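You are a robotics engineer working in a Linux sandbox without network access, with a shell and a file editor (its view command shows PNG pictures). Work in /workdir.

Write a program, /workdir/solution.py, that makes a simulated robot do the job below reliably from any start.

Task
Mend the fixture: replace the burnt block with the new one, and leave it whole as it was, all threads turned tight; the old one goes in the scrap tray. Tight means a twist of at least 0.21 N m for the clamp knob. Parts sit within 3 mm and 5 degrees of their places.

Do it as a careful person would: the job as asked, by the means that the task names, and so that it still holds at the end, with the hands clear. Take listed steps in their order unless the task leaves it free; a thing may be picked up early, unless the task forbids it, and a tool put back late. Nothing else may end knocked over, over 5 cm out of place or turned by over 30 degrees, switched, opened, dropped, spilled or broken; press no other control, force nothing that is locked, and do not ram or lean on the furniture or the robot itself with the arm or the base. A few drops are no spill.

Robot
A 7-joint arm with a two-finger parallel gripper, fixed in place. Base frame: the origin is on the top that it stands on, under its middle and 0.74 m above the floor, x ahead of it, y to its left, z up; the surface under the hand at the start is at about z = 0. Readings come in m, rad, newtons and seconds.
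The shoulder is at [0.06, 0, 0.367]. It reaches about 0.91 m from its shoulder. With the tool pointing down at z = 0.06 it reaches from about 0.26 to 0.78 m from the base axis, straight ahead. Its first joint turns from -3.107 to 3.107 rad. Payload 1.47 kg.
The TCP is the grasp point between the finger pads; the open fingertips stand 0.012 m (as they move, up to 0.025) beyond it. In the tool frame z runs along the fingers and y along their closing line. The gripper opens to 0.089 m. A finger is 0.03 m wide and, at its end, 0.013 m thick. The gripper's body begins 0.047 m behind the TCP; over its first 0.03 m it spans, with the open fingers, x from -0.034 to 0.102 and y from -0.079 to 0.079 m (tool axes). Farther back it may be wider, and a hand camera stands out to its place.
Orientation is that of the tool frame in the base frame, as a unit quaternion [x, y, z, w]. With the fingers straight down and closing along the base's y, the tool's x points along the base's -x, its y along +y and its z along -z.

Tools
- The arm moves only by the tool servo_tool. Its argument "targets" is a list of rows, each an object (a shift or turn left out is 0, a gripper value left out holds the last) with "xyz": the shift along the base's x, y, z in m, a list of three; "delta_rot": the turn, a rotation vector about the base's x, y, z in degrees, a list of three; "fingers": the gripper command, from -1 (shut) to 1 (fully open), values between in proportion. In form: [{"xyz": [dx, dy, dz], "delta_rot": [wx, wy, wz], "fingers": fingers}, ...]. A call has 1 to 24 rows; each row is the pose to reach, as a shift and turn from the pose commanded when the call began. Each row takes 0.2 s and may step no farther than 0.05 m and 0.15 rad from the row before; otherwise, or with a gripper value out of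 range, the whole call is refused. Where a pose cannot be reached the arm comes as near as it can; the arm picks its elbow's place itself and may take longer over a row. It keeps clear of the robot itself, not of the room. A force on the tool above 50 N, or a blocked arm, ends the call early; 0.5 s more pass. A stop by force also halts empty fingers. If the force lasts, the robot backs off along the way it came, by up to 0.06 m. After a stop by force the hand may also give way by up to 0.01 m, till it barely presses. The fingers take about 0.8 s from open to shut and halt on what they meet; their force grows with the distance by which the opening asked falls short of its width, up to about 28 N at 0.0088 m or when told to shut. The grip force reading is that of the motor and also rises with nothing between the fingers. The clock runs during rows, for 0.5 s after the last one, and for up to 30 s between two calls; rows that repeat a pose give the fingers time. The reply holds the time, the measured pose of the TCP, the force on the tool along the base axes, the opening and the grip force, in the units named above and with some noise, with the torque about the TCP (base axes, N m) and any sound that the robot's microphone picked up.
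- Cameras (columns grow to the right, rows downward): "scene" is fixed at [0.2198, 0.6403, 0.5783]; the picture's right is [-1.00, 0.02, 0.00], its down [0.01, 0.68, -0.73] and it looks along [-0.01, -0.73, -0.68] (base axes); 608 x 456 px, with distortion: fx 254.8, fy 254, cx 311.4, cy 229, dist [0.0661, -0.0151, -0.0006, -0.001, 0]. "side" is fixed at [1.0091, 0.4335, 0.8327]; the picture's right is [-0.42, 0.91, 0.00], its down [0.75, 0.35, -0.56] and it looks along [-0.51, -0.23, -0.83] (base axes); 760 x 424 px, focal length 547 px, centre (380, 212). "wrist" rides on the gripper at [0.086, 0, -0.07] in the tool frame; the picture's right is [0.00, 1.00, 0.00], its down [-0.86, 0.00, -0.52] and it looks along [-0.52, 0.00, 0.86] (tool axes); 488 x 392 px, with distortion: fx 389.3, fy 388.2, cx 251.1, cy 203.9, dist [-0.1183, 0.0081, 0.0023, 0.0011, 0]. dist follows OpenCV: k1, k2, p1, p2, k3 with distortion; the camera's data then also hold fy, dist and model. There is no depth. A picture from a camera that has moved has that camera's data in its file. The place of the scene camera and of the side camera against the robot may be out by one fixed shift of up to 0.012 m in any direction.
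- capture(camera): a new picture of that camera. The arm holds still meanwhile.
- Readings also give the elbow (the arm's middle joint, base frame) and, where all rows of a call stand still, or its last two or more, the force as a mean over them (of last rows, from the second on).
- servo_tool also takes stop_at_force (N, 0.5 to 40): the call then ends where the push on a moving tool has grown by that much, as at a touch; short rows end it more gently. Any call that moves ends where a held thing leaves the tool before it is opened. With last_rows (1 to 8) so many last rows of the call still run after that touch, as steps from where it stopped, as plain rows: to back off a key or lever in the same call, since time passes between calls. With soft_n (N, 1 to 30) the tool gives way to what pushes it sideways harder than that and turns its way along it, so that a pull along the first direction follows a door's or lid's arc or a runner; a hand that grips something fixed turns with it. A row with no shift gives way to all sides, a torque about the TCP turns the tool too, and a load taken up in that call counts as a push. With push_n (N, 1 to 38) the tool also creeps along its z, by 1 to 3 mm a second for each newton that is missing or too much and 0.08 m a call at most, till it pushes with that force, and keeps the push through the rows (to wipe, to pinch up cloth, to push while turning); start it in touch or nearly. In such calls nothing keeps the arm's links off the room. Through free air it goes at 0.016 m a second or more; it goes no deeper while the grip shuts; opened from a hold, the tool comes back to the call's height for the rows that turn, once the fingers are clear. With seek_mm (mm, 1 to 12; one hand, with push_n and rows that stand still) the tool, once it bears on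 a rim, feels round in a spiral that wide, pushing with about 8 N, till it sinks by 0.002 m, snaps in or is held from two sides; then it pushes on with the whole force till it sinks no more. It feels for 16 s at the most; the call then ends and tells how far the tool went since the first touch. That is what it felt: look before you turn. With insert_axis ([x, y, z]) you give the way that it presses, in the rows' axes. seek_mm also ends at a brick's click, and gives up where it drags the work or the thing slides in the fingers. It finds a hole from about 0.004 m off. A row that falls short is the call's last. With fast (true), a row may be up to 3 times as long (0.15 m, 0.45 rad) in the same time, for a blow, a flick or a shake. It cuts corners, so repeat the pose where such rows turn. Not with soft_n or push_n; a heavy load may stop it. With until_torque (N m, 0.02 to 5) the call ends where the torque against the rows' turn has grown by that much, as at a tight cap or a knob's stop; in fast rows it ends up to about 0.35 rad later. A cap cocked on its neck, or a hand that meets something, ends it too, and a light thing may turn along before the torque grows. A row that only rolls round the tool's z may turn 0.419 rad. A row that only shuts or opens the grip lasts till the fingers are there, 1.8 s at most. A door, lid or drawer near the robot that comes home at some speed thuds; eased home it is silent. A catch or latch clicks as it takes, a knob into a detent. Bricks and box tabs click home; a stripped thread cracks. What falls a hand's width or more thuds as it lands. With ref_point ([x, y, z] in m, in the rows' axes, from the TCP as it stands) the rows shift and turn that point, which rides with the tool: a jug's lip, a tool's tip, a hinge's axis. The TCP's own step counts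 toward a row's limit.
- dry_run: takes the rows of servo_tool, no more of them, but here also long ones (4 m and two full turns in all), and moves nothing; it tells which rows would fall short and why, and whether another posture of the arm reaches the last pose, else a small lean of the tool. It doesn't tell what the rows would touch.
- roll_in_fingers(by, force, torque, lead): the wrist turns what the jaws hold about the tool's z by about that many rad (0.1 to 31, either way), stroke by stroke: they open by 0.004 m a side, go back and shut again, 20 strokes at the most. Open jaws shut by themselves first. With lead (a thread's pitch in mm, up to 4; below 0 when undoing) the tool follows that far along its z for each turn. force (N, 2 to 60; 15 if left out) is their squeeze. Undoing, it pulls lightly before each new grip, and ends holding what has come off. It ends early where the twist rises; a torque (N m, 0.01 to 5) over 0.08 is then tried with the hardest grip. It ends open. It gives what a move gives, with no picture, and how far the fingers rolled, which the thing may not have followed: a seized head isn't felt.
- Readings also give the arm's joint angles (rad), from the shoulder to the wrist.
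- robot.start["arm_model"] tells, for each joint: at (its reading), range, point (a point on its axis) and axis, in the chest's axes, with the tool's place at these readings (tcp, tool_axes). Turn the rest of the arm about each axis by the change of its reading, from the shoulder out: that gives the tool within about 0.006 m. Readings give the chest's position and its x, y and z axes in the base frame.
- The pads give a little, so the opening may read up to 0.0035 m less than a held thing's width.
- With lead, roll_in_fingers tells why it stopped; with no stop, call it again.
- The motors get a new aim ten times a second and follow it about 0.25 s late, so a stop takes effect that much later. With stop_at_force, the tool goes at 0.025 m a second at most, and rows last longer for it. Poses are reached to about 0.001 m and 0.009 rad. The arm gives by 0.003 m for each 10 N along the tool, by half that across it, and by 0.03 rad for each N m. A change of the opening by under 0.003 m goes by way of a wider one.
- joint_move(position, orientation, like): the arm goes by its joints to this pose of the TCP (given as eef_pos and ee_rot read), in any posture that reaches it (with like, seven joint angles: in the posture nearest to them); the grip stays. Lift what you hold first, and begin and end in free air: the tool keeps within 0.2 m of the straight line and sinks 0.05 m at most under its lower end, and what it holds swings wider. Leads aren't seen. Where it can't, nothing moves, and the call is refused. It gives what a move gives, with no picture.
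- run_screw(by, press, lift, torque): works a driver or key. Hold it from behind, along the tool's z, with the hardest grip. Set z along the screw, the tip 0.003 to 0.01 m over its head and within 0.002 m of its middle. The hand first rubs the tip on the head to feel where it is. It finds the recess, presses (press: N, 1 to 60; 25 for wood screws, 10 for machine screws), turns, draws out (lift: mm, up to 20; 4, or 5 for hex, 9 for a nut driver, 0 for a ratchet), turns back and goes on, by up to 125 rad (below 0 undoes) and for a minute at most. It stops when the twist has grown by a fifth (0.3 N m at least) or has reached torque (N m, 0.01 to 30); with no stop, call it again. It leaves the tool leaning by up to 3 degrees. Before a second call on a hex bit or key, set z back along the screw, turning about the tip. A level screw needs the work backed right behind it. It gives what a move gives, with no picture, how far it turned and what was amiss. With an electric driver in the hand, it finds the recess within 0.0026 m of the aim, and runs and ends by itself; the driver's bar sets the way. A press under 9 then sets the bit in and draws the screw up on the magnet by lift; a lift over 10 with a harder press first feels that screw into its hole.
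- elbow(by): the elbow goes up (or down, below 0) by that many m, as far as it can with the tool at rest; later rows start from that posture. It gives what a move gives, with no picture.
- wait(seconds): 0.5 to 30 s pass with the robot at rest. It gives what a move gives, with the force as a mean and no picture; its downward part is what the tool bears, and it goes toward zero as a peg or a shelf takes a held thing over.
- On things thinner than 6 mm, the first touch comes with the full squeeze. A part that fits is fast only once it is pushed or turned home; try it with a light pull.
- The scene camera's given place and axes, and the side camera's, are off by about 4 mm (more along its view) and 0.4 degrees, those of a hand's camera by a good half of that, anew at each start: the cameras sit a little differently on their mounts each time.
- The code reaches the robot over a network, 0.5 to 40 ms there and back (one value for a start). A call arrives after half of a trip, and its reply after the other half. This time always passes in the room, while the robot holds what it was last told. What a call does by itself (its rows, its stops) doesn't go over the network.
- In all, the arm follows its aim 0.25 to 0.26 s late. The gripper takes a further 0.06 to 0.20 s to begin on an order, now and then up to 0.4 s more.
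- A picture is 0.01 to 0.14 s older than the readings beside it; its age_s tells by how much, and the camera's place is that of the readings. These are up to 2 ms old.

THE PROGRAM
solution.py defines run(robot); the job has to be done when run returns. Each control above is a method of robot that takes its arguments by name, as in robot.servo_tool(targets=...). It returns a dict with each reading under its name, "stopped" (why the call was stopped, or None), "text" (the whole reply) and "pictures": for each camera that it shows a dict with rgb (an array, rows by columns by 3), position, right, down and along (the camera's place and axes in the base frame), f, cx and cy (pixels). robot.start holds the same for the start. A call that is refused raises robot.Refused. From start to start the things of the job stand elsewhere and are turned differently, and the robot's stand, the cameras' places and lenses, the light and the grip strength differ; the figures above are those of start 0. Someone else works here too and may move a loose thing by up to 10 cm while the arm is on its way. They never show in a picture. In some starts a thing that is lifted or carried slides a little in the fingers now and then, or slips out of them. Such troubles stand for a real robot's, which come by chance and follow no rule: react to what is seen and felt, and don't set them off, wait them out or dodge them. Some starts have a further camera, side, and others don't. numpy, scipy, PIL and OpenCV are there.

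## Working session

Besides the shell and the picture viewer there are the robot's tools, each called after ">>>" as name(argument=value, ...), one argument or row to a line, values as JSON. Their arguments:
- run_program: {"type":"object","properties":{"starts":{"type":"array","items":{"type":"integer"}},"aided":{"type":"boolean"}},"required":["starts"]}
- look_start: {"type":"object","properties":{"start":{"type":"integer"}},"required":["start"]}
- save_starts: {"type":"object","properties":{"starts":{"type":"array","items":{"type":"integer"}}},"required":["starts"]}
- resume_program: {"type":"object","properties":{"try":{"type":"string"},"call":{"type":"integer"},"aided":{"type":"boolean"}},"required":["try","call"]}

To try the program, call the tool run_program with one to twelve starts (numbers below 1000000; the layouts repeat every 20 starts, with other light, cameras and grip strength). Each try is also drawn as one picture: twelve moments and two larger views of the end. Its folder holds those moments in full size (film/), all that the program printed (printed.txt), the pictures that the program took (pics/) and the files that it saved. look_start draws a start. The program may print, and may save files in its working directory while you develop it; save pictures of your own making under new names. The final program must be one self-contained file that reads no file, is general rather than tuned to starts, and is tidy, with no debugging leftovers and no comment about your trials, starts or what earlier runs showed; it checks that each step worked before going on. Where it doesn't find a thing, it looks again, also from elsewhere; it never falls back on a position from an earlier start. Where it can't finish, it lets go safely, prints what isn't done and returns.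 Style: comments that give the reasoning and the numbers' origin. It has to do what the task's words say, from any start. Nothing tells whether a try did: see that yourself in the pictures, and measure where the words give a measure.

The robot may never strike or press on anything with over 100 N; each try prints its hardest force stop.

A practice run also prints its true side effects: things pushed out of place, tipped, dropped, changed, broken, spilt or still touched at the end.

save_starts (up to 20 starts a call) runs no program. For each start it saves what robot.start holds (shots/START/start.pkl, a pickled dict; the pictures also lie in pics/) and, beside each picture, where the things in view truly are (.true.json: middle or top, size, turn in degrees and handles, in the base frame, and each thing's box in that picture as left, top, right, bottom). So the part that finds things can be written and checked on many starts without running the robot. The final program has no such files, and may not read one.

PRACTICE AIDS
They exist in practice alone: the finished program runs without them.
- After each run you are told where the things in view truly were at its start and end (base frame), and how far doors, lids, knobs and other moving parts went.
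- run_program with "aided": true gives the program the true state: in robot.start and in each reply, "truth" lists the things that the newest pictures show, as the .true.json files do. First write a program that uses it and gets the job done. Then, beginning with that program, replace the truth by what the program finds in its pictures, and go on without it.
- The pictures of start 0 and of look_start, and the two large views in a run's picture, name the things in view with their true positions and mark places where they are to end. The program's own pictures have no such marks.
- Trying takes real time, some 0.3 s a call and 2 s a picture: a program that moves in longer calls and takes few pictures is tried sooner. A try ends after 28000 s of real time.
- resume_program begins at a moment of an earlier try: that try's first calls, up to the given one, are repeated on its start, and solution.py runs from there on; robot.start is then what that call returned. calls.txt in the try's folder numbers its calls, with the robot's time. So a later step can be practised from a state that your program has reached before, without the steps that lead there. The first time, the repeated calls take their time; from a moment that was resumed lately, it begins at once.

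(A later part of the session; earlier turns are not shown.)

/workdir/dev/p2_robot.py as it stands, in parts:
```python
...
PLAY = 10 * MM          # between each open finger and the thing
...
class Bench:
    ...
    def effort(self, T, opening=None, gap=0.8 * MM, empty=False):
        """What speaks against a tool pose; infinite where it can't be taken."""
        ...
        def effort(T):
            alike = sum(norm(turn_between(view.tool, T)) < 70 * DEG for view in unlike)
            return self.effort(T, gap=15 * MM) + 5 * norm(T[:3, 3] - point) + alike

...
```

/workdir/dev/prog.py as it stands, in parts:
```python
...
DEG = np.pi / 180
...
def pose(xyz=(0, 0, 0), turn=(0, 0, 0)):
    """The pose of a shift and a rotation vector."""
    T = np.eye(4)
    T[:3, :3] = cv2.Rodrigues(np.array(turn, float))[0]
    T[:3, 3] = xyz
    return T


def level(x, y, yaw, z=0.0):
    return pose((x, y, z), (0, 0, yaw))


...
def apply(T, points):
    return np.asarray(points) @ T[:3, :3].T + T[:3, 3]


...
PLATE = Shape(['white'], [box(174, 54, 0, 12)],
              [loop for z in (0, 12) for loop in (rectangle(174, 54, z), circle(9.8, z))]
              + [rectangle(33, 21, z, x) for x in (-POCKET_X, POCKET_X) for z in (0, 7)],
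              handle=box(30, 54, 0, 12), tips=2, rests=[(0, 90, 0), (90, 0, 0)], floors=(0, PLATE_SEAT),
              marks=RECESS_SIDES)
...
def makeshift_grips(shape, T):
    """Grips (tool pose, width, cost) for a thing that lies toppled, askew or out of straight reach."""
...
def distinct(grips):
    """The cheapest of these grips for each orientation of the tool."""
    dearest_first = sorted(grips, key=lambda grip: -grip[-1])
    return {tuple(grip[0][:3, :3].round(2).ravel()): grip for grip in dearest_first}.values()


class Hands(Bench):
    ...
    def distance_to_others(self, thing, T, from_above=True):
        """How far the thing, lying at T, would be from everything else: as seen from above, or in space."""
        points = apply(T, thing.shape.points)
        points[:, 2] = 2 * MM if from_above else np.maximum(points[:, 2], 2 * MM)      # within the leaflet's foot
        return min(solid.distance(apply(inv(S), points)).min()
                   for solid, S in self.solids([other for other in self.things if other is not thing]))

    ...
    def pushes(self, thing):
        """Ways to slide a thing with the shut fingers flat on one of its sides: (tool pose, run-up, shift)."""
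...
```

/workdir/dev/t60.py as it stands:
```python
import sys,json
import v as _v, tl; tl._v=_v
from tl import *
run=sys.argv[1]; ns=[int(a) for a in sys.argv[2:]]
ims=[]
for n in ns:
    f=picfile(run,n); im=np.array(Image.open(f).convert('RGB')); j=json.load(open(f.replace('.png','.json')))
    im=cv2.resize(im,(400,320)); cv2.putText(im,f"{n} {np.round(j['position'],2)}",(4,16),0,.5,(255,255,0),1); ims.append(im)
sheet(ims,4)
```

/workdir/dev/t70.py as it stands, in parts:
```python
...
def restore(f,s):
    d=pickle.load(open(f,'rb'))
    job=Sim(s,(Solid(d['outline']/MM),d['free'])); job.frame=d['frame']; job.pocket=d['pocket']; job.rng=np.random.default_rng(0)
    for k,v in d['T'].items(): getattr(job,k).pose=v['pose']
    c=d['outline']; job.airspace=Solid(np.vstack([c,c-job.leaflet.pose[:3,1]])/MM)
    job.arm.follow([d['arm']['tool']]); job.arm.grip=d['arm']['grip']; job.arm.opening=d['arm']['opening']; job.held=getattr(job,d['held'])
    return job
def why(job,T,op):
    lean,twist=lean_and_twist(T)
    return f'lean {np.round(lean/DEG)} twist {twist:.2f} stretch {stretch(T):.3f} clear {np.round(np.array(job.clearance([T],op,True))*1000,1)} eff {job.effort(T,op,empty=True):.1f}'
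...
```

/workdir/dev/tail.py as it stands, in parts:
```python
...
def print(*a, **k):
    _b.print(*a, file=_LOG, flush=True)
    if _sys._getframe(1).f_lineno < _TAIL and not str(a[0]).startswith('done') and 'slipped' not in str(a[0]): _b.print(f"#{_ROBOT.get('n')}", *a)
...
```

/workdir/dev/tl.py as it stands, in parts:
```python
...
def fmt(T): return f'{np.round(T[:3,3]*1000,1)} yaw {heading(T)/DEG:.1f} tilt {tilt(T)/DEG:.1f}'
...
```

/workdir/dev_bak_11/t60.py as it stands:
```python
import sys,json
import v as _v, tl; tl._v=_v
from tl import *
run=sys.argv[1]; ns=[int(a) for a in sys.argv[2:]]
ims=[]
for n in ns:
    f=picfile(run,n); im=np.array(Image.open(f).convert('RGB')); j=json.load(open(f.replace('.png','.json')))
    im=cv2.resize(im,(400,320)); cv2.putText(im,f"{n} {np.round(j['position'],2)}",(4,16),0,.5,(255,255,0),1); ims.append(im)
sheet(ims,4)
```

>>> run_program(
  starts=[3047,3040,3042,3045,3046,3059,3051,3054],
  aided=true,
)

```text
start 3047: the program ran to its end; ended at 514 s after 181 calls; force stops 0; side effects: none; picture: runs/073_start3047/film.png
truly, at the start (base frame, m): block middle [0.25, -0.572, 0.026], turned 90.0 degrees; block middle [0.2, -0.7, 0.01], turned 27.0 degrees; guide plate middle [0.25, -0.52, 0.036], turned 90.0 degrees; clamp knob middle [0.25, -0.52, 0.057], turned 90.0 degrees; burnt block middle [0.25, -0.468, 0.026], turned 90.0 degrees; scrap top [0.262, -0.324, 0.004], turned 101.0 degrees; scrap tray middle [0.262, -0.324, 0.014], turned 101.0 degrees
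truly, at the end (base frame, m): block middle [0.25, -0.572, 0.026], turned 90.0 degrees; block middle [0.2, -0.7, 0.01], turned 27.0 degrees; guide plate middle [0.25, -0.519, 0.036], turned -90.0 degrees; clamp knob middle [0.375, -0.486, 0.015], turned 61.0 degrees; burnt block middle [0.25, -0.468, 0.026], turned 90.0 degrees; scrap top [0.262, -0.324, 0.004], turned 101.0 degrees; scrap tray middle [0.262, -0.324, 0.014], turned 101.0 degrees; exchange stand middle [0.317, -0.705, 0.005], turned 63.0 degrees; fixture leaflet middle [-0.068, -0.465, 0.133], turned 80.0 degrees
#82 inj guide plate z 0.110
#180 The fixture is mended; the knob took 0.00 N m.
cpu 106 calls 181

start 3040: the program ran to its end; ended at 551 s after 210 calls; force stops 0; side effects: none; picture: runs/073_start3040/film.png
truly, at the start (base frame, m): block middle [0.572, 0.15, 0.026], turned -180.0 degrees; block middle [0.756, 0.249, 0.01], turned -113.0 degrees; guide plate middle [0.52, 0.15, 0.036], turned -180.0 degrees; clamp knob middle [0.52, 0.15, 0.057], turned -180.0 degrees; burnt block middle [0.468, 0.15, 0.026], turned -180.0 degrees; scrap top [0.251, 0.218, 0.004], turned -174.0 degrees; scrap tray middle [0.251, 0.218, 0.014], turned -174.0 degrees
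truly, at the end (base frame, m): block middle [0.572, 0.15, 0.026], turned -180.0 degrees; block middle [0.756, 0.249, 0.01], turned -113.0 degrees; guide plate middle [0.52, 0.151, 0.036], turned 0.0 degrees; clamp knob middle [0.586, 0.023, 0.015], turned 136.0 degrees; burnt block middle [0.468, 0.15, 0.026], turned -180.0 degrees; scrap top [0.251, 0.218, 0.004], turned -174.0 degrees; fixture leaflet middle [0.517, -0.14, 0.133], turned 171.0 degrees; exchange stand middle [0.738, 0.086, 0.005], turned -160.0 degrees
#93 inj guide plate z 0.109
#142 the hand did not get to [ 0.459 -0.045  0.387]: it fell short; trying again
#145 the hand did not get to [ 0.499 -0.054  0.387]: it fell short; trying again
#177 the hand did not get to [ 0.418 -0.033  0.3  ]: it fell short; trying again
#209 The fixture is mended; the knob took 0.00 N m.
cpu 112 calls 210

start 3042: the program ran to its end; ended at 578 s after 143 calls; force stops 0; side effects: none; picture: runs/073_start3042/film.png
truly, at the start (base frame, m): block middle [0.572, 0.25, 0.026], turned -180.0 degrees; block middle [0.537, 0.164, 0.01], turned 9.0 degrees; guide plate middle [0.52, 0.25, 0.036], turned -180.0 degrees; clamp knob middle [0.52, 0.25, 0.057], turned -180.0 degrees; burnt block middle [0.468, 0.25, 0.026], turned -180.0 degrees; scrap top [0.297, 0.347, 0.004], turned -159.0 degrees; scrap tray middle [0.297, 0.347, 0.014], turned -159.0 degrees; fixture leaflet middle [0.598, -0.009, 0.133], turned 172.0 degrees
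truly, at the end (base frame, m): block middle [0.572, 0.25, 0.026], turned 180.0 degrees; block middle [0.537, 0.164, 0.01], turned 9.0 degrees; guide plate middle [0.524, 0.177, 0.023], turned -177.0 degrees; clamp knob middle [0.466, 0.37, 0.015], turned 148.0 degrees; burnt block middle [0.468, 0.25, 0.026], turned 180.0 degrees; scrap top [0.297, 0.347, 0.004], turned -159.0 degrees; fixture leaflet middle [0.598, -0.009, 0.133], turned 172.0 degrees; exchange stand middle [0.732, 0.196, 0.005], turned 147.0 degrees
#76 inj guide plate z 0.110
#81 dragged guide plate to [523.9, 180.0, 27.9] yaw 2.4 tilt 151.5
#81 the fingers have no room at the guide plate; trying again
#86 dragged guide plate to [524.0, 180.0, 27.7] yaw 2.5 tilt 151.7
#86 the fingers have no room at the guide plate; trying again
#90 dragged guide plate to [524.1, 180.1, 28.5] yaw 2.5 tilt 151.3
#90 the fingers have no room at the guide plate; trying again
#94 dragged guide plate to [523.9, 180.1, 28.4] yaw 2.5 tilt 151.3
#94 the fingers have no room at the guide plate; trying again
#98 dragged guide plate to [523.9, 180.1, 28.3] yaw 2.5 tilt 151.4
#98 the fingers have no room at the guide plate; trying again
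#103 dragged guide plate to [524.0, 180.1, 28.1] yaw 2.5 tilt 151.5
#103 the fingers have no room at the guide plate; trying again
#107 dragged guide plate to [524.1, 180.1, 28.4] yaw 2.5 tilt 151.1
#107 the fingers have no room at the guide plate; trying again
#111 dragged guide plate to [524.0, 180.3, 28.5] yaw 2.5 tilt 151.3
#111 the fingers have no room at the guide plate; trying again
#116 dragged guide plate to [523.9, 179.9, 28.3] yaw 2.5 tilt 151.3
#116 the fingers have no room at the guide plate; trying again
#120 dragged guide plate to [523.9, 180.3, 28.5] yaw 2.5 tilt 151.3
#120 the fingers have no room at the guide plate; trying again
#124 dragged guide plate to [524.1, 180.1, 28.0] yaw 2.5 tilt 151.5
#124 the fingers have no room at the guide plate; trying again
#128 dragged guide plate to [523.8, 180.3, 28.4] yaw 2.5 tilt 151.4
#128 the fingers have no room at the guide plate; trying again
#133 dragged guide plate to [524.0, 180.1, 28.4] yaw 2.5 tilt 151.2
#133 the fingers have no room at the guide plate; trying again
#138 dragged guide plate to [523.9, 180.1, 28.4] yaw 2.5 tilt 151.3
#138 the fingers have no room at the guide plate; trying again
#142 dragged guide plate to [524.1, 180.0, 28.1] yaw 2.5 tilt 151.4
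#142 the fingers have no room at the guide plate; trying again
#142 Stopped: it kept going wrong. Not done: take the plate off, put the plate on.
cpu 231 calls 143

start 3045: the program ran to its end; ended at 759 s after 216 calls; force stops 0; side effects: none; picture: runs/073_start3045/film.png
truly, at the start (base frame, m): block middle [0.2, -0.522, 0.026], turned 90.0 degrees; block middle [0.215, -0.662, 0.01], turned -8.0 degrees; guide plate middle [0.2, -0.47, 0.036], turned 90.0 degrees; clamp knob middle [0.2, -0.47, 0.057], turned 90.0 degrees; burnt block middle [0.2, -0.418, 0.026], turned 90.0 degrees; scrap top [0.1, -0.209, 0.004], turned 55.0 degrees; fixture leaflet middle [-0.04, -0.586, 0.133], turned 87.0 degrees; scrap tray middle [0.1, -0.209, 0.014], turned 55.0 degrees
truly, at the end (base frame, m): block middle [0.2, -0.522, 0.026], turned 90.0 degrees; block middle [0.215, -0.662, 0.01], turned -8.0 degrees; guide plate middle [0.3, -0.298, 0.087], turned -73.0 degrees; clamp knob middle [0.356, -0.49, 0.014], turned 101.0 degrees; burnt block middle [0.2, -0.418, 0.026], turned 90.0 degrees; scrap top [0.1, -0.209, 0.004], turned 55.0 degrees
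#91 inj guide plate z 0.110
#215 Stopped: the guide plate is nowhere to be seen. Not done: put the plate on.
cpu 204 calls 216

start 3046: the program ran to its end; ended at 816 s after 258 calls; force stops 0; side effects: none; picture: runs/073_start3046/film.png
truly, at the start (base frame, m): block middle [0.522, 0.2, 0.026], turned -180.0 degrees; block middle [0.74, -0.007, 0.01], turned -166.0 degrees; guide plate middle [0.47, 0.2, 0.036], turned -180.0 degrees; clamp knob middle [0.47, 0.2, 0.057], turned -180.0 degrees; burnt block middle [0.418, 0.2, 0.026], turned -180.0 degrees; scrap top [0.279, 0.227, 0.004], turned -177.0 degrees; scrap tray middle [0.279, 0.227, 0.014], turned -177.0 degrees; fixture leaflet middle [0.442, -0.022, 0.133], turned 176.0 degrees
truly, at the end (base frame, m): block middle [0.522, 0.2, 0.026], turned -180.0 degrees; block middle [0.74, -0.007, 0.01], turned -166.0 degrees; guide plate middle [0.469, 0.201, 0.036], turned -180.0 degrees; clamp knob middle [0.48, 0.325, 0.015], turned 163.0 degrees; burnt block middle [0.418, 0.2, 0.026], turned -180.0 degrees; scrap top [0.279, 0.227, 0.004], turned -177.0 degrees; fixture leaflet middle [0.442, -0.022, 0.133], turned 176.0 degrees; scrap tray middle [0.279, 0.227, 0.014], turned -177.0 degrees
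#83 inj guide plate z 0.109
#94 dragged guide plate to [512.8, 119.0, 12.0] yaw 3.3 tilt 180.0
#108 dragged guide plate to [519.7, 121.8, 12.0] yaw 2.8 tilt 180.0
#119 dragged guide plate to [563.0, 112.2, 12.0] yaw 2.9 tilt 180.0
#218 the hand did not get to [0.281 0.29  0.3  ]: no way there is clear; trying again
#257 The fixture is mended; the knob took 0.00 N m.
cpu 237 calls 258

start 3059: the program ran to its end; ended at 693 s after 204 calls; force stops 0; side effects: none; picture: runs/073_start3059/film.png
truly, at the start (base frame, m): block middle [0.378, 0.1, 0.026], turned 0.0 degrees; block middle [0.197, 0.269, 0.01], turned 161.0 degrees; guide plate middle [0.43, 0.1, 0.036], turned 0.0 degrees; clamp knob middle [0.43, 0.1, 0.057], turned 0.0 degrees; burnt block middle [0.482, 0.1, 0.026], turned 0.0 degrees; scrap top [0.712, 0.132, 0.004], turned -16.0 degrees
truly, at the end (base frame, m): block middle [0.378, 0.1, 0.026], turned 0.0 degrees; block middle [0.197, 0.269, 0.01], turned 161.0 degrees; guide plate middle [0.43, 0.101, 0.036], turned 180.0 degrees; clamp knob middle [0.419, -0.021, 0.015], turned -42.0 degrees; burnt block middle [0.482, 0.1, 0.026], turned 0.0 degrees; scrap top [0.712, 0.132, 0.004], turned -16.0 degrees; fixture leaflet middle [0.485, 0.362, 0.133], turned -8.0 degrees; exchange stand middle [0.213, 0.115, 0.005], turned -2.0 degrees
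#86 inj guide plate z 0.109
#96 dragged guide plate to [357.7, -2.7, 26.3] yaw 5.7 tilt 141.5
#104 the guide plate is no longer as it was; trying again
#114 dragged guide plate to [217.8, 45.1, 24.6] yaw -6.5 tilt 147.7
#131 the fingers did not get hold of the guide plate; trying again
#203 The fixture is mended; the knob took 0.00 N m.
cpu 222 calls 204

start 3051: the program ran to its end; ended at 601 s after 173 calls; force stops 0; side effects: none; picture: runs/073_start3051/film.png
truly, at the start (base frame, m): block middle [0.472, 0.25, 0.026], turned -180.0 degrees; block middle [0.667, 0.131, 0.01], turned 39.0 degrees; guide plate middle [0.42, 0.25, 0.036], turned -180.0 degrees; clamp knob middle [0.42, 0.25, 0.057], turned -180.0 degrees; burnt block middle [0.368, 0.25, 0.026], turned -180.0 degrees; scrap top [0.16, 0.29, 0.004], turned 160.0 degrees; scrap tray middle [0.16, 0.29, 0.014], turned 160.0 degrees
truly, at the end (base frame, m): block middle [0.472, 0.25, 0.026], turned 180.0 degrees; block middle [0.667, 0.131, 0.01], turned 39.0 degrees; guide plate middle [0.421, 0.25, 0.036], turned -180.0 degrees; clamp knob middle [0.435, 0.132, 0.015], turned 136.0 degrees; burnt block middle [0.368, 0.25, 0.026], turned -180.0 degrees; scrap top [0.16, 0.29, 0.004], turned 160.0 degrees; exchange stand middle [0.585, 0.132, 0.005], turned -177.0 degrees; fixture leaflet middle [0.449, -0.062, 0.133], turned -171.0 degrees; scrap tray middle [0.16, 0.29, 0.014], turned 160.0 degrees
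#75 inj guide plate z 0.109
#87 dragged guide plate to [277.4, 174.7, 12.0] yaw -0.6 tilt 180.0
#102 LOST guide plate z 0.139
#172 The fixture is mended; the knob took 0.00 N m.
cpu 176 calls 173

start 3054: the program ran to its end; ended at 1073 s after 298 calls; force stops 0; side effects: none; picture: runs/073_start3054/film.png
truly, at the start (base frame, m): block middle [0.25, -0.572, 0.026], turned 90.0 degrees; block middle [0.259, -0.728, 0.01], turned 26.0 degrees; guide plate middle [0.25, -0.52, 0.036], turned 90.0 degrees; clamp knob middle [0.25, -0.52, 0.057], turned 90.0 degrees; burnt block middle [0.25, -0.468, 0.026], turned 90.0 degrees; scrap top [0.274, -0.263, 0.004], turned 74.0 degrees; fixture leaflet middle [-0.076, -0.503, 0.133], turned 79.0 degrees; exchange stand middle [0.138, -0.636, 0.005], turned 82.0 degrees
truly, at the end (base frame, m): block middle [0.25, -0.572, 0.026], turned 90.0 degrees; block middle [0.259, -0.728, 0.01], turned 26.0 degrees; guide plate middle [0.125, -0.424, 0.087], turned -88.0 degrees; clamp knob middle [0.12, -0.5, 0.015], turned 29.0 degrees; burnt block middle [0.25, -0.468, 0.026], turned 90.0 degrees; scrap top [0.274, -0.263, 0.004], turned 74.0 degrees; fixture leaflet middle [-0.076, -0.503, 0.133], turned 79.0 degrees; exchange stand middle [0.138, -0.636, 0.005], turned 82.0 degrees
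#92 inj guide plate z 0.108
#103 dragged guide plate to [345.3, -600.3, 12.0] yaw 92.5 tilt 180.0
#120 dragged guide plate to [349.2, -648.2, 12.0] yaw 92.5 tilt 180.0
#259 dragged guide plate to [17.0, -397.8, 8.6] yaw -101.4 tilt 0.0
#259 the fingers have no room at the guide plate; trying again
#264 dragged guide plate to [21.7, -364.9, 5.1] yaw -101.3 tilt 0.0
#264 the fingers have no room at the guide plate; trying again
#268 dragged guide plate to [14.8, -397.2, -0.0] yaw -101.4 tilt 0.0
#268 the fingers have no room at the guide plate; trying again
#272 dragged guide plate to [17.0, -380.9, 0.0] yaw -101.3 tilt 0.0
#272 the fingers have no room at the guide plate; trying again
#276 dragged guide plate to [16.9, -388.5, 5.0] yaw -101.3 tilt 0.0
#276 the fingers have no room at the guide plate; trying again
#281 dragged guide plate to [21.2, -368.1, -5.8] yaw -101.3 tilt 0.0
#281 the fingers have no room at the guide plate; trying again
#285 dragged guide plate to [16.3, -390.4, 17.3] yaw -101.3 tilt 180.0
#285 the fingers have no room at the guide plate; trying again
#289 dragged guide plate to [14.9, -396.7, -0.0] yaw -101.3 tilt 0.0
#289 the fingers have no room at the guide plate; trying again
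#293 dragged guide plate to [16.0, -393.0, 4.4] yaw -101.3 tilt 0.0
#293 the fingers have no room at the guide plate; trying again
#297 dragged guide plate to [15.1, -395.7, 0.0] yaw -101.4 tilt 0.0
#297 the fingers have no room at the guide plate; trying again
#297 Stopped: it kept going wrong. Not done: put the plate on.
cpu 438 calls 298
```

```bash
cd /workdir; grep -n "" runs/073_start3045/log.txt | sed -n '/let_go guide/,$p' | grep -v " at \[" | head -40 | cut -c1-200;  grep -n "" runs/073_start3054/log.txt | sed -n '/let_go guide/,$p' | grep -v " at \[" | head -40 | cut -c1-200
```

```text
91: #108 let_go guide plate [299.8, -299.7, 11.5] yaw 121.6 tilt 179.7
92:   #109 t=386.8 servo_tool {} [0.3084, -0.3136, 0.0365] j7 0.12 force: [-0.4, -0.1, -0.7] | mean force: [0.12, -0.04, 0.06] | wrist_torque: [0.01, 0.03, 0.0] | width: 0.0734 | grasp_force: 0.0
94:      like 0.94 edges 0.94 colour 0.84
95: #112 recognise1 guide plate 0.94 [298.8, -299.7, 12.0] yaw 121.7 tilt 180.0 ERR [-0.2, -0.7, 0.0] dyaw -0.3 truetilt 180
97:      like 0.86 edges 0.86 colour 0.86
98: #114 recognise1 guide plate 0.86 [298.7, -299.6, 12.0] yaw 121.6 tilt 180.0 ERR [-0.3, -0.6, -0.0] dyaw -0.4 truetilt 180
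99: #114 recognise2 guide plate 0.90 [298.7, -299.6, 12.0] yaw 121.6 tilt 180.0 ERR [-0.3, -0.6, 0.0] dyaw -0.4 truetilt 180
100:done: take the plate off
102:      like 0.84 edges 0.84 colour 0.86
103: #116 recognise1 guide plate 0.84 [298.9, -299.3, 12.0] yaw 121.6 tilt 180.0 ERR [-0.1, -0.3, -0.0] dyaw -0.4 truetilt 180
105:      like 0.89 edges 0.89 colour 0.84
106: #118 recognise1 guide plate 0.89 [298.9, -299.7, 12.0] yaw 121.7 tilt 180.0 ERR [-0.1, -0.7, 0.0] dyaw -0.3 truetilt 180
107: #118 recognise2 guide plate 0.92 [298.9, -299.5, 12.0] yaw 121.6 tilt 180.0 ERR [-0.1, -0.5, 0.0] dyaw -0.4 truetilt 180
108:   #119 t=420.9 servo_tool {} [0.2995, -0.3014, 0.1357] j7 0.01 force: [0.6, 1.1, -0.8] | mean force: [0.13, 0.16, -0.02] | wrist_torque: [-0.02, 0.04, 0.01] | width: 0.0734 | grasp_force: 0.0
110:      like 0.87 edges 0.87 colour 0.84
111: #122 close_on guide plate [299.2, -300.0, 12.0] yaw 121.7 tilt 180.0 ERR [0.2, -1.0, -0.0] dyaw -0.3 truetilt 180 lean [ 4. 35. -0.] twist 0.12 w 0.054
112:   #124 settled [0.1 0.1 0.3] [ 0.1  0.1 -0.1]
113:   #125 t=432.7 servo_tool {} [0.3074, -0.3138, 0.0296] j7 0.07 force: [-0.2, 0.2, 1.2] | mean force: [-0.04, 0.22, 0.26] | wrist_torque: [0.01, 0.01, -0.01] | width: 0.054 | grasp_force: 27.9
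115:      like 0.58 edges 0.58 colour 0.94
116: #129 grip guide plate True [-2.9 -0.2 24.4] pitch 144.9 ERR [0.1, -0.5, 0.9] dyaw 13.8 truetilt 90
117:   #131 t=450.6 servo_tool {'stop_at_force': 4} [0.2941, -0.2772, 0.1038] j7 3.06 force: [0.9, -0.4, 1.2] | wrist_torque: [-0.03, -0.03, 0.04] | width: 0.054 | grasp_force: 27.7 | stopped in row 5
118: #131 let_go guide plate [299.8, -294.7, 87.5] yaw -25.0 tilt 89.7
119:   #132 t=451.8 servo_tool {} [0.2931, -0.2772, 0.1039] j7 3.06 force: [-0.5, -0.4, 0.3] | mean force: [-0.01, 0.25, -0.06] | wrist_torque: [0.0, -0.02, 0.03] | width: 0.0734 | grasp_force: 0.0
120:   #134 t=456.4 servo_tool {} [0.2778, -0.227, 0.257] j7 2.05 force: [-0.1, 0.0, 0.3] | wrist_torque: [0.0, -0.01, -0.01] | width: 0.0734 | grasp_force: 0.0 | out of reach, approached as far as th
125:   #147 t=484.6 elbow {'by': 0.006029404298239391} [0.0607, -0.4501, 0.3692] j7 -0.73 force: [0.7, -0.1, 0.1] | wrist_torque: [-0.03, 0.0, -0.01] | width: 0.0734 | grasp_force: 0.1
128:      like 0.04 edges 0.04 colour 0.97
129: #156 recognise1 guide plate 0.20 [429.8, -406.8, 27.0] yaw -90.2 tilt 90.0 ERR [123.8, -108.8, -60.0] dyaw -17.2 truetilt 90
131:      like 0.10 edges 0.22 colour 0.29
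132: #158 recognise1 guide plate 0.35 [225.3, -477.2, 18.8] yaw -90.1 tilt 58.5 ERR [-69.6, -179.2, -65.1] dyaw -17.1 truetilt 90
135:   #163 t=534.6 elbow {'by': 0.008525630326334573} [0.0596, -0.3691, 0.3703] j7 0.90 force: [-0.6, -0.6, -0.8] | wrist_torque: [-0.02, 0.01, -0.02] | width: 0.0734 | grasp_force: 0.1
137:   #166 t=539.7 elbow {'by': 0.008658112073052445} [0.0605, -0.3701, 0.3693] j7 -0.63 force: [0.0, -0.7, -0.6] | wrist_torque: [0.03, 0.02, 0.0] | width: 0.0734 | grasp_force: 0.1
139:   #169 t=545.0 elbow {'by': 0.015633357879827888} [0.0601, -0.3706, 0.3707] j7 -2.28 force: [0.7, -0.3, 0.1] | wrist_torque: [-0.01, -0.01, -0.01] | width: 0.0734 | grasp_force: 0.1
141:   #175 t=573.9 elbow {'by': 0.026171799852885532} [0.3198, 0.1169, 0.2877] j7 0.60 force: [0.6, -0.5, -0.6] | wrist_torque: [-0.03, -0.03, -0.01] | width: 0.0734 | grasp_force: 0.0
142:      like 0.07 edges 0.13 colour 0.33
143: #176 recognise1 guide plate 0.22 [356.8, 170.1, 27.0] yaw -0.2 tilt 90.0 ERR [56.8, 462.1, -60.0] dyaw 72.8 truetilt 90
145:      like 0.00 edges 0.00 colour 0.05
146: #179 recognise1 guide plate 0.80 [303.2, -303.7, 12.0] yaw 16.8 tilt 180.0 ERR [3.2, -5.7, -81.0] dyaw 89.8 truetilt 90
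148:      like 0.04 edges 0.12 colour 0.21
149: #181 recognise1 guide plate 0.32 [429.2, -471.3, 15.9] yaw -90.3 tilt 0.0 ERR [129.2, -173.3, -65.1] dyaw -17.3 truetilt 90
151:      like 0.03 edges 0.07 colour 0.28
129: #151 let_go guide plate [125.2, -431.5, 87.0] yaw 150.1 tilt 90.3
130:   #152 t=510.4 servo_tool {} [0.1253, -0.4463, 0.1079] j7 -0.01 force: [-0.4, -0.5, 0.8] | mean force: [-0.08, 0.13, 0.43] | wrist_torque: [-0.05, 0.02, 0.01] | width: 0.0742 | grasp_force: 0.1
132:      like 0.85 edges 0.85 colour 0.93
133: #155 recognise1 guide plate 0.85 [125.8, -432.0, 87.0] yaw -73.8 tilt 90.0 ERR [-0.3, -0.0, -0.0] dyaw 14.2 truetilt 90
135:      like 0.67 edges 0.67 colour 0.99
136: #157 recognise1 guide plate 0.68 [125.3, -420.3, 87.0] yaw 86.2 tilt 90.0 ERR [-0.5, -0.3, 0.0] dyaw -5.8 truetilt 90
137: #157 recognise2 guide plate 0.68 [125.5, -420.2, 87.0] yaw 67.7 tilt 90.0 ERR [-0.3, -0.2, 0.0] dyaw -24.3 truetilt 90
138:   #158 t=540.7 servo_tool {} [0.1269, -0.4266, 0.2169] j7 -1.57 force: [0.1, 0.5, -0.5] | mean force: [-0.01, 0.08, -0.12] | wrist_torque: [-0.01, -0.02, -0.01] | width: 0.0742 | grasp_force: 0.1
140:   #160 t=546.3 elbow {'by': 0.009458896572263505} [0.1274, -0.4897, 0.1707] j7 0.07 force: [-0.2, 0.8, -0.2] | wrist_torque: [0.0, 0.03, -0.01] | width: 0.0742 | grasp_force: 0.0
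141:      like 0.68 edges 0.68 colour 0.89
142: #161 close_on guide plate [125.4, -420.2, 87.0] yaw 20.8 tilt 90.0 ERR [-0.5, -0.2, 0.0] dyaw -71.2 truetilt 90 lean [ 4. 35. -0.] twist 0.12 w 0.054
143:   #163 settled [0.2 0.1 0.3] [-0.  -0.2 -0. ]
144:   #164 t=553.4 servo_tool {} [0.1263, -0.4475, 0.1074] j7 0.06 force: [0.4, 0.4, 0.4] | mean force: [0.15, -0.11, 0.13] | wrist_torque: [0.01, 0.04, 0.03] | width: 0.0541 | grasp_force: 27.9
146:   #168 t=566.2 elbow {'by': 0.09794685421755345} [0.3741, -0.4652, 0.0415] j7 0.19 force: [-0.4, 0.7, -1.6] | wrist_torque: [0.02, 0.02, -0.01] | width: 0.0541 | grasp_force: 28.1 | out of reach,
147:   #169 t=567.1 elbow {'by': 0.03716785320994537} [0.3741, -0.4649, 0.0411] j7 0.08 force: [0.5, -0.4, -1.6] | wrist_torque: [0.02, -0.01, -0.04] | width: 0.0541 | grasp_force: 28.6 | out of reach
148:   #170 t=568.0 elbow {'by': 0.03359591825686531} [0.374, -0.4649, 0.0411] j7 0.08 force: [0.4, 0.3, -2.1] | wrist_torque: [-0.02, 0.03, 0.01] | width: 0.0541 | grasp_force: 27.9 | out of reach, a
149:      like 0.88 edges 0.88 colour 0.90
150: #171 grip guide plate True [-10.5  -0.1  32.8] pitch 55.1 ERR [0.7, -0.7, -0.4] dyaw 0.3 truetilt 180
151:   #173 t=570.8 servo_tool {'stop_at_force': 4} [0.375, -0.4643, 0.0275] j7 0.10 force: [-0.7, 0.3, 0.4] | wrist_torque: [-0.07, -0.01, 0.0] | width: 0.0541 | grasp_force: 28.3 | stopped in row 5:
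152: #173 let_go guide plate [375.6, -485.4, 0.2] yaw 91.2 tilt 0.4
153:   #174 t=572.0 servo_tool {} [0.375, -0.4643, 0.0275] j7 0.10 force: [-0.6, -0.6, 0.8] | mean force: [0.07, 0.01, -0.07] | wrist_torque: [0.01, -0.04, 0.04] | width: 0.0743 | grasp_force: 0.1
155:      like 0.92 edges 0.92 colour 0.86
156: #177 recognise1 guide plate 0.81 [375.0, -485.1, 12.0] yaw 91.3 tilt 180.0
158:   #181 t=595.3 elbow {'by': 0.018663642213382788} [0.3722, -0.4869, 0.1353] j7 1.43 force: [0.3, 0.3, -0.9] | wrist_torque: [0.0, 0.0, 0.01] | width: 0.0743 | grasp_force: 0.2
159:      like 0.86 edges 0.86 colour 0.87
160: #182 recognise1 guide plate 0.86 [375.4, -484.9, 12.0] yaw 91.2 tilt 180.0
161: #182 recognise2 guide plate 0.91 [375.3, -485.0, 12.0] yaw 91.2 tilt 180.0
162:   #183 t=598.4 servo_tool {} [0.3726, -0.4867, 0.1353] j7 1.43 force: [-0.3, 0.5, 0.2] | mean force: [0.25, -0.13, 0.19] | wrist_torque: [-0.01, -0.02, 0.03] | width: 0.0743 | grasp_force: 0.1
164:   #185 t=604.3 elbow {'by': 0.07586598671331934} [0.372, -0.4019, 0.0701] j7 0.19 force: [-0.5, -0.4, 0.1] | wrist_torque: [0.01, -0.01, -0.01] | width: 0.0743 | grasp_force: 0.0 | out of reach, 
165:   #186 t=605.2 elbow {'by': 0.03652486430544771} [0.3719, -0.4016, 0.0702] j7 0.15 force: [-0.4, 0.0, 0.2] | wrist_torque: [0.04, 0.01, -0.04] | width: 0.0743 | grasp_force: 0.2 | out of reach, a
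166:   #187 t=606.1 elbow {'by': 0.03651508733742076} [0.3719, -0.4015, 0.0702] j7 0.08 force: [1.0, 0.4, 0.0] | wrist_torque: [0.01, -0.01, 0.03] | width: 0.0743 | grasp_force: 0.1 | out of reach, ap
167:      like 0.86 edges 0.86 colour 0.86
168: #188 close_on guide plate [375.3, -484.9, 12.0] yaw 91.2 tilt 180.0 lean [-30. -46.   0.] twist 0.57 w 0.054
169:   #190 settled [-0.2  0.3 -0.7] [ 0.1 -0.1 -0. ]
170:   #191 t=613.3 servo_tool {} [0.3751, -0.4649, 0.0274] j7 0.08 force: [0.5, -0.1, 0.0] | mean force: [-0.1, -0.03, 0.46] | wrist_torque: [-0.02, 0.03, -0.01] | width: 0.0539 | grasp_force: 27.9
172:   #195 t=626.1 elbow {'by': 0.0437513260740886} [0.1267, -0.4456, 0.1227] j7 -0.02 force: [-0.7, -0.8, -1.4] | wrist_torque: [-0.04, 0.01, 0.02] | width: 0.0539 | grasp_force: 28.0
173:      like 0.79 edges 0.79 colour 0.91
174: #196 grip guide plate True [-1.1 -0.2 25.3] pitch -124.8 ERR [0.4, -0.2, -0.5] dyaw -15.6 truetilt 90
175:   #198 t=630.1 servo_tool {'stop_at_force': 4} [0.125, -0.4458, 0.107] j7 -0.02 force: [0.2, 1.5, 1.4] | wrist_torque: [0.2, -0.05, 0.06] | width: 0.0539 | grasp_force: 27.7 | stopped in row 5: t
176: #198 let_go guide plate [124.9, -430.4, 86.8] yaw -72.0 tilt 89.9
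```

```bash
cd /workdir/dev; export OMP_NUM_THREADS=1; sed -n 119,124p ../runs/073_start3045/log.txt | cut -c1-420; grep -n "recognise" ../runs/073_start3042/log.txt | sed -n 5,9p;  python3 t60.py 073_start3042 79 81 83 86 2>&1 | tail -1
cat > t73.py <<'E'
from t70 import *
job=restore(sorted(glob.glob('../runs/073_start3042/park_*.pkl'),key=lambda f:int(f.split('_')[-1][:-4]))[-1],2); job.held=None; job.arm.opening=.06
job.knob.pose=level(.466,.37,0)
print(fmt(job.frame),fmt(job.leaflet.pose),fmt(job.knob.pose),fmt(job.new.pose),fmt(job.tray.pose))
for sg in (1,-1):
    T=pose((.524,.180,.028),(0,0,2.5*DEG))@pose(turn=(sg*151.4*DEG,0,0)); print(np.round(apply(T,PLATE.middle)*1000))
    if apply(T,PLATE.middle)[1]<.179: break
job.plate.pose=T
print(np.round(apply(job.plate.pose,PLATE.corners)*1000).tolist())
for G,w,c in distinct(makeshift_grips(PLATE,job.plate.pose)): print(round(w,3),round(c,1),np.round(G[:3,3]*1000),why(job,G,w+2*PLAY))
P=list(job.pushes(job.plate)); print(len(P))
for t,r,s in P[::15]: print(np.round(r*1000),np.round(t[:3,3]*1000),why(job,t,0))
job.plate.pose=None
for t,r,s in P:
    print(np.round(s*1000),round(1000*min(job.distance_to_others(job.plate,pose(k*s)@T,False) for k in np.linspace(0,1,8)),1),round(max(job.effort(pose(k*s)@t,0) for k in np.linspace(0,1,8)),1),end='; ')
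E
python3 t73.py
```

```text
   #132 t=451.8 servo_tool {} [0.2931, -0.2772, 0.1039] j7 3.06 force: [-0.5, -0.4, 0.3] | mean force: [-0.01, 0.25, -0.06] | wrist_torque: [0.0, -0.02, 0.03] | width: 0.0734 | grasp_force: 0.0
   #134 t=456.4 servo_tool {} [0.2778, -0.227, 0.257] j7 2.05 force: [-0.1, 0.0, 0.3] | wrist_torque: [0.0, -0.01, -0.01] | width: 0.0734 | grasp_force: 0.0 | out of reach, approached as far as the arm can: row 5 (row 5: the arm would meet the robot's body; short by 0.016 m and 0.0 rad)
   #139 at [0.241, -0.3442, 0.387] [-0.641, -0.333, -0.389, 2.178, -0.127, 1.272, 1.487] lack 0.001
   #142 at [0.0588, -0.451, 0.3706] [-0.969, -0.101, -0.583, 2.007, -0.054, 1.222, 2.395] lack 0.001
   #144 at [0.0604, -0.4482, 0.3695] [-0.869, -0.124, -0.668, 2.025, -0.077, 1.215, 0.85] lack 0.001
   #146 at [0.0608, -0.4502, 0.3693] [-0.754, -0.127, -0.775, 2.016, -0.096, 1.216, -0.702] lack 0.003
60: #62 recognise1 guide plate 0.99 [520.0, 250.1, 30.0] yaw 0.1 tilt 0.0 ERR [0.0, 0.1, -0.0] dyaw 0.1 truetilt 0
74: #79 recognise1 guide plate 0.84 [523.9, 179.7, 28.1] yaw 2.5 tilt 153.4 ERR [0.3, 0.0, -0.2] dyaw -0.5 truetilt 151
77: #81 recognise1 guide plate 0.91 [523.9, 180.0, 27.9] yaw 2.5 tilt 152.0 ERR [0.3, 0.2, -0.4] dyaw -0.5 truetilt 151
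78: #81 recognise2 guide plate 0.94 [523.9, 180.0, 27.9] yaw 2.4 tilt 151.5 ERR [0.3, 0.1, -0.4] dyaw -0.6 truetilt 151
83: #83 recognise1 guide plate 0.93 [523.9, 180.2, 28.0] yaw 2.5 tilt 152.3 ERR [0.4, 0.4, -0.3] dyaw -0.5 truetilt 151
[520.1 249.8  -0. ] yaw 0.1 tilt 0.0 [596.8 -11.5  -0. ] yaw 172.0 tilt 0.0 [466. 370.   0.] yaw 0.0 tilt 0.0 [540.3 163.8   0. ] yaw 9.0 tilt 0.0 [292.4 346.7   0. ] yaw 21.0 tilt 0.0
[524. 177.  23.]
[[436.0, 200.0, 15.0], [436.0, 194.0, 5.0], [438.0, 153.0, 41.0], [438.0, 147.0, 30.0], [610.0, 207.0, 15.0], [610.0, 202.0, 5.0], [612.0, 160.0, 41.0], [612.0, 154.0, 30.0]]
0.054 12.7 [524. 191.  48.] lean [-27.  10.   0.] twist 0.35 stretch 0.489 clear [-7.5  2.1] eff inf
0.054 12.7 [524. 191.  48.] lean [-27.  10.   0.] twist -2.79 stretch 0.489 clear [-7.5  2.1] eff inf
45
[5. 0. 0.] [417. 172.  32.] lean [ 0.  0. -0.] twist 0.41 stretch 0.333 clear [ 5. 22.] eff 0.5
[-0.  5.  0.] [524. 134.  37.] lean [-20.  -2.   0.] twist 1.81 stretch 0.421 clear [ 1.2 16.8] eff 1.1
[-5. -0.  0.] [631. 182.  32.] lean [ 0.  0. -0.] twist 0.26 stretch 0.531 clear [ 5. 22.] eff 0.5
[25.  1.  0.] -0.9 0.3; [50.  2.  0.] -0.9 0.4; [80.  3.  0.] -0.9 0.7; [110.   5.   0.] -0.9 inf; [140.   6.   0.] -0.9 inf; [25. -3.  0.] -0.9 0.3; [50. -7.  0.] -0.9 0.3; [ 79. -10.   0.] -0.9 0.7; [109. -14.   0.] -0.9 inf; [139. -18.   0.] -2.8 inf; [24.  5.  0.] -0.9 0.3; [49. 11.  0.] -0.9 0.5; [78. 17.  0.] -4.5 0.7; [107.  24.   0.] -4.5 inf; [137.  30.   0.] -4.5 inf; [-1. 25.  0.] -4.5 inf; [-2. 50.  0.] -5.9 inf; [-3. 80.  0.] -6.9 inf; [ -5. 110.   0.] -6.7 inf; [ -6. 140.   0.] -5.9 inf; [ 3. 25.  0.] -4.5 inf; [ 7. 50.  0.] -5.9 inf; [10. 79.  0.] -5.9 inf; [ 14. 109.   0.] -5.9 inf; [ 18. 139.   0.] -5.9 inf; [-5. 24.  0.] -4.5 inf; [-11.  49.   0.] -5.9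 inf; [-17.  78.   0.] -5.9 inf; [-24. 107.   0.] -5.9 inf; [-30. 137.   0.] -5.9 inf; [-25.  -1.   0.] -0.9 0.3; [-50.  -2.   0.] -0.9 0.4; [-80.  -3.   0.] -0.9 inf; [-110.   -5.    0.] -0.9 inf; [-140.   -6.    0.] -0.9 inf; [-25.   3.   0.] -0.9 0.3; [-50.   7.   0.] -2.4 0.4; [-79.  10.   0.] -4.5 inf; [-109.   14.    0.] -4.5 inf; [-139.   18.    0.] -4.5 inf; [-24.  -5.   0.] -0.9 0.3; [-49. -11.   0.] -0.9 0.3; [-78. -17.   0.] -0.9 inf; [-107.  -24.    0.] -0.9 inf; [-137.  -30.    0.] -0.9 inf; 
```

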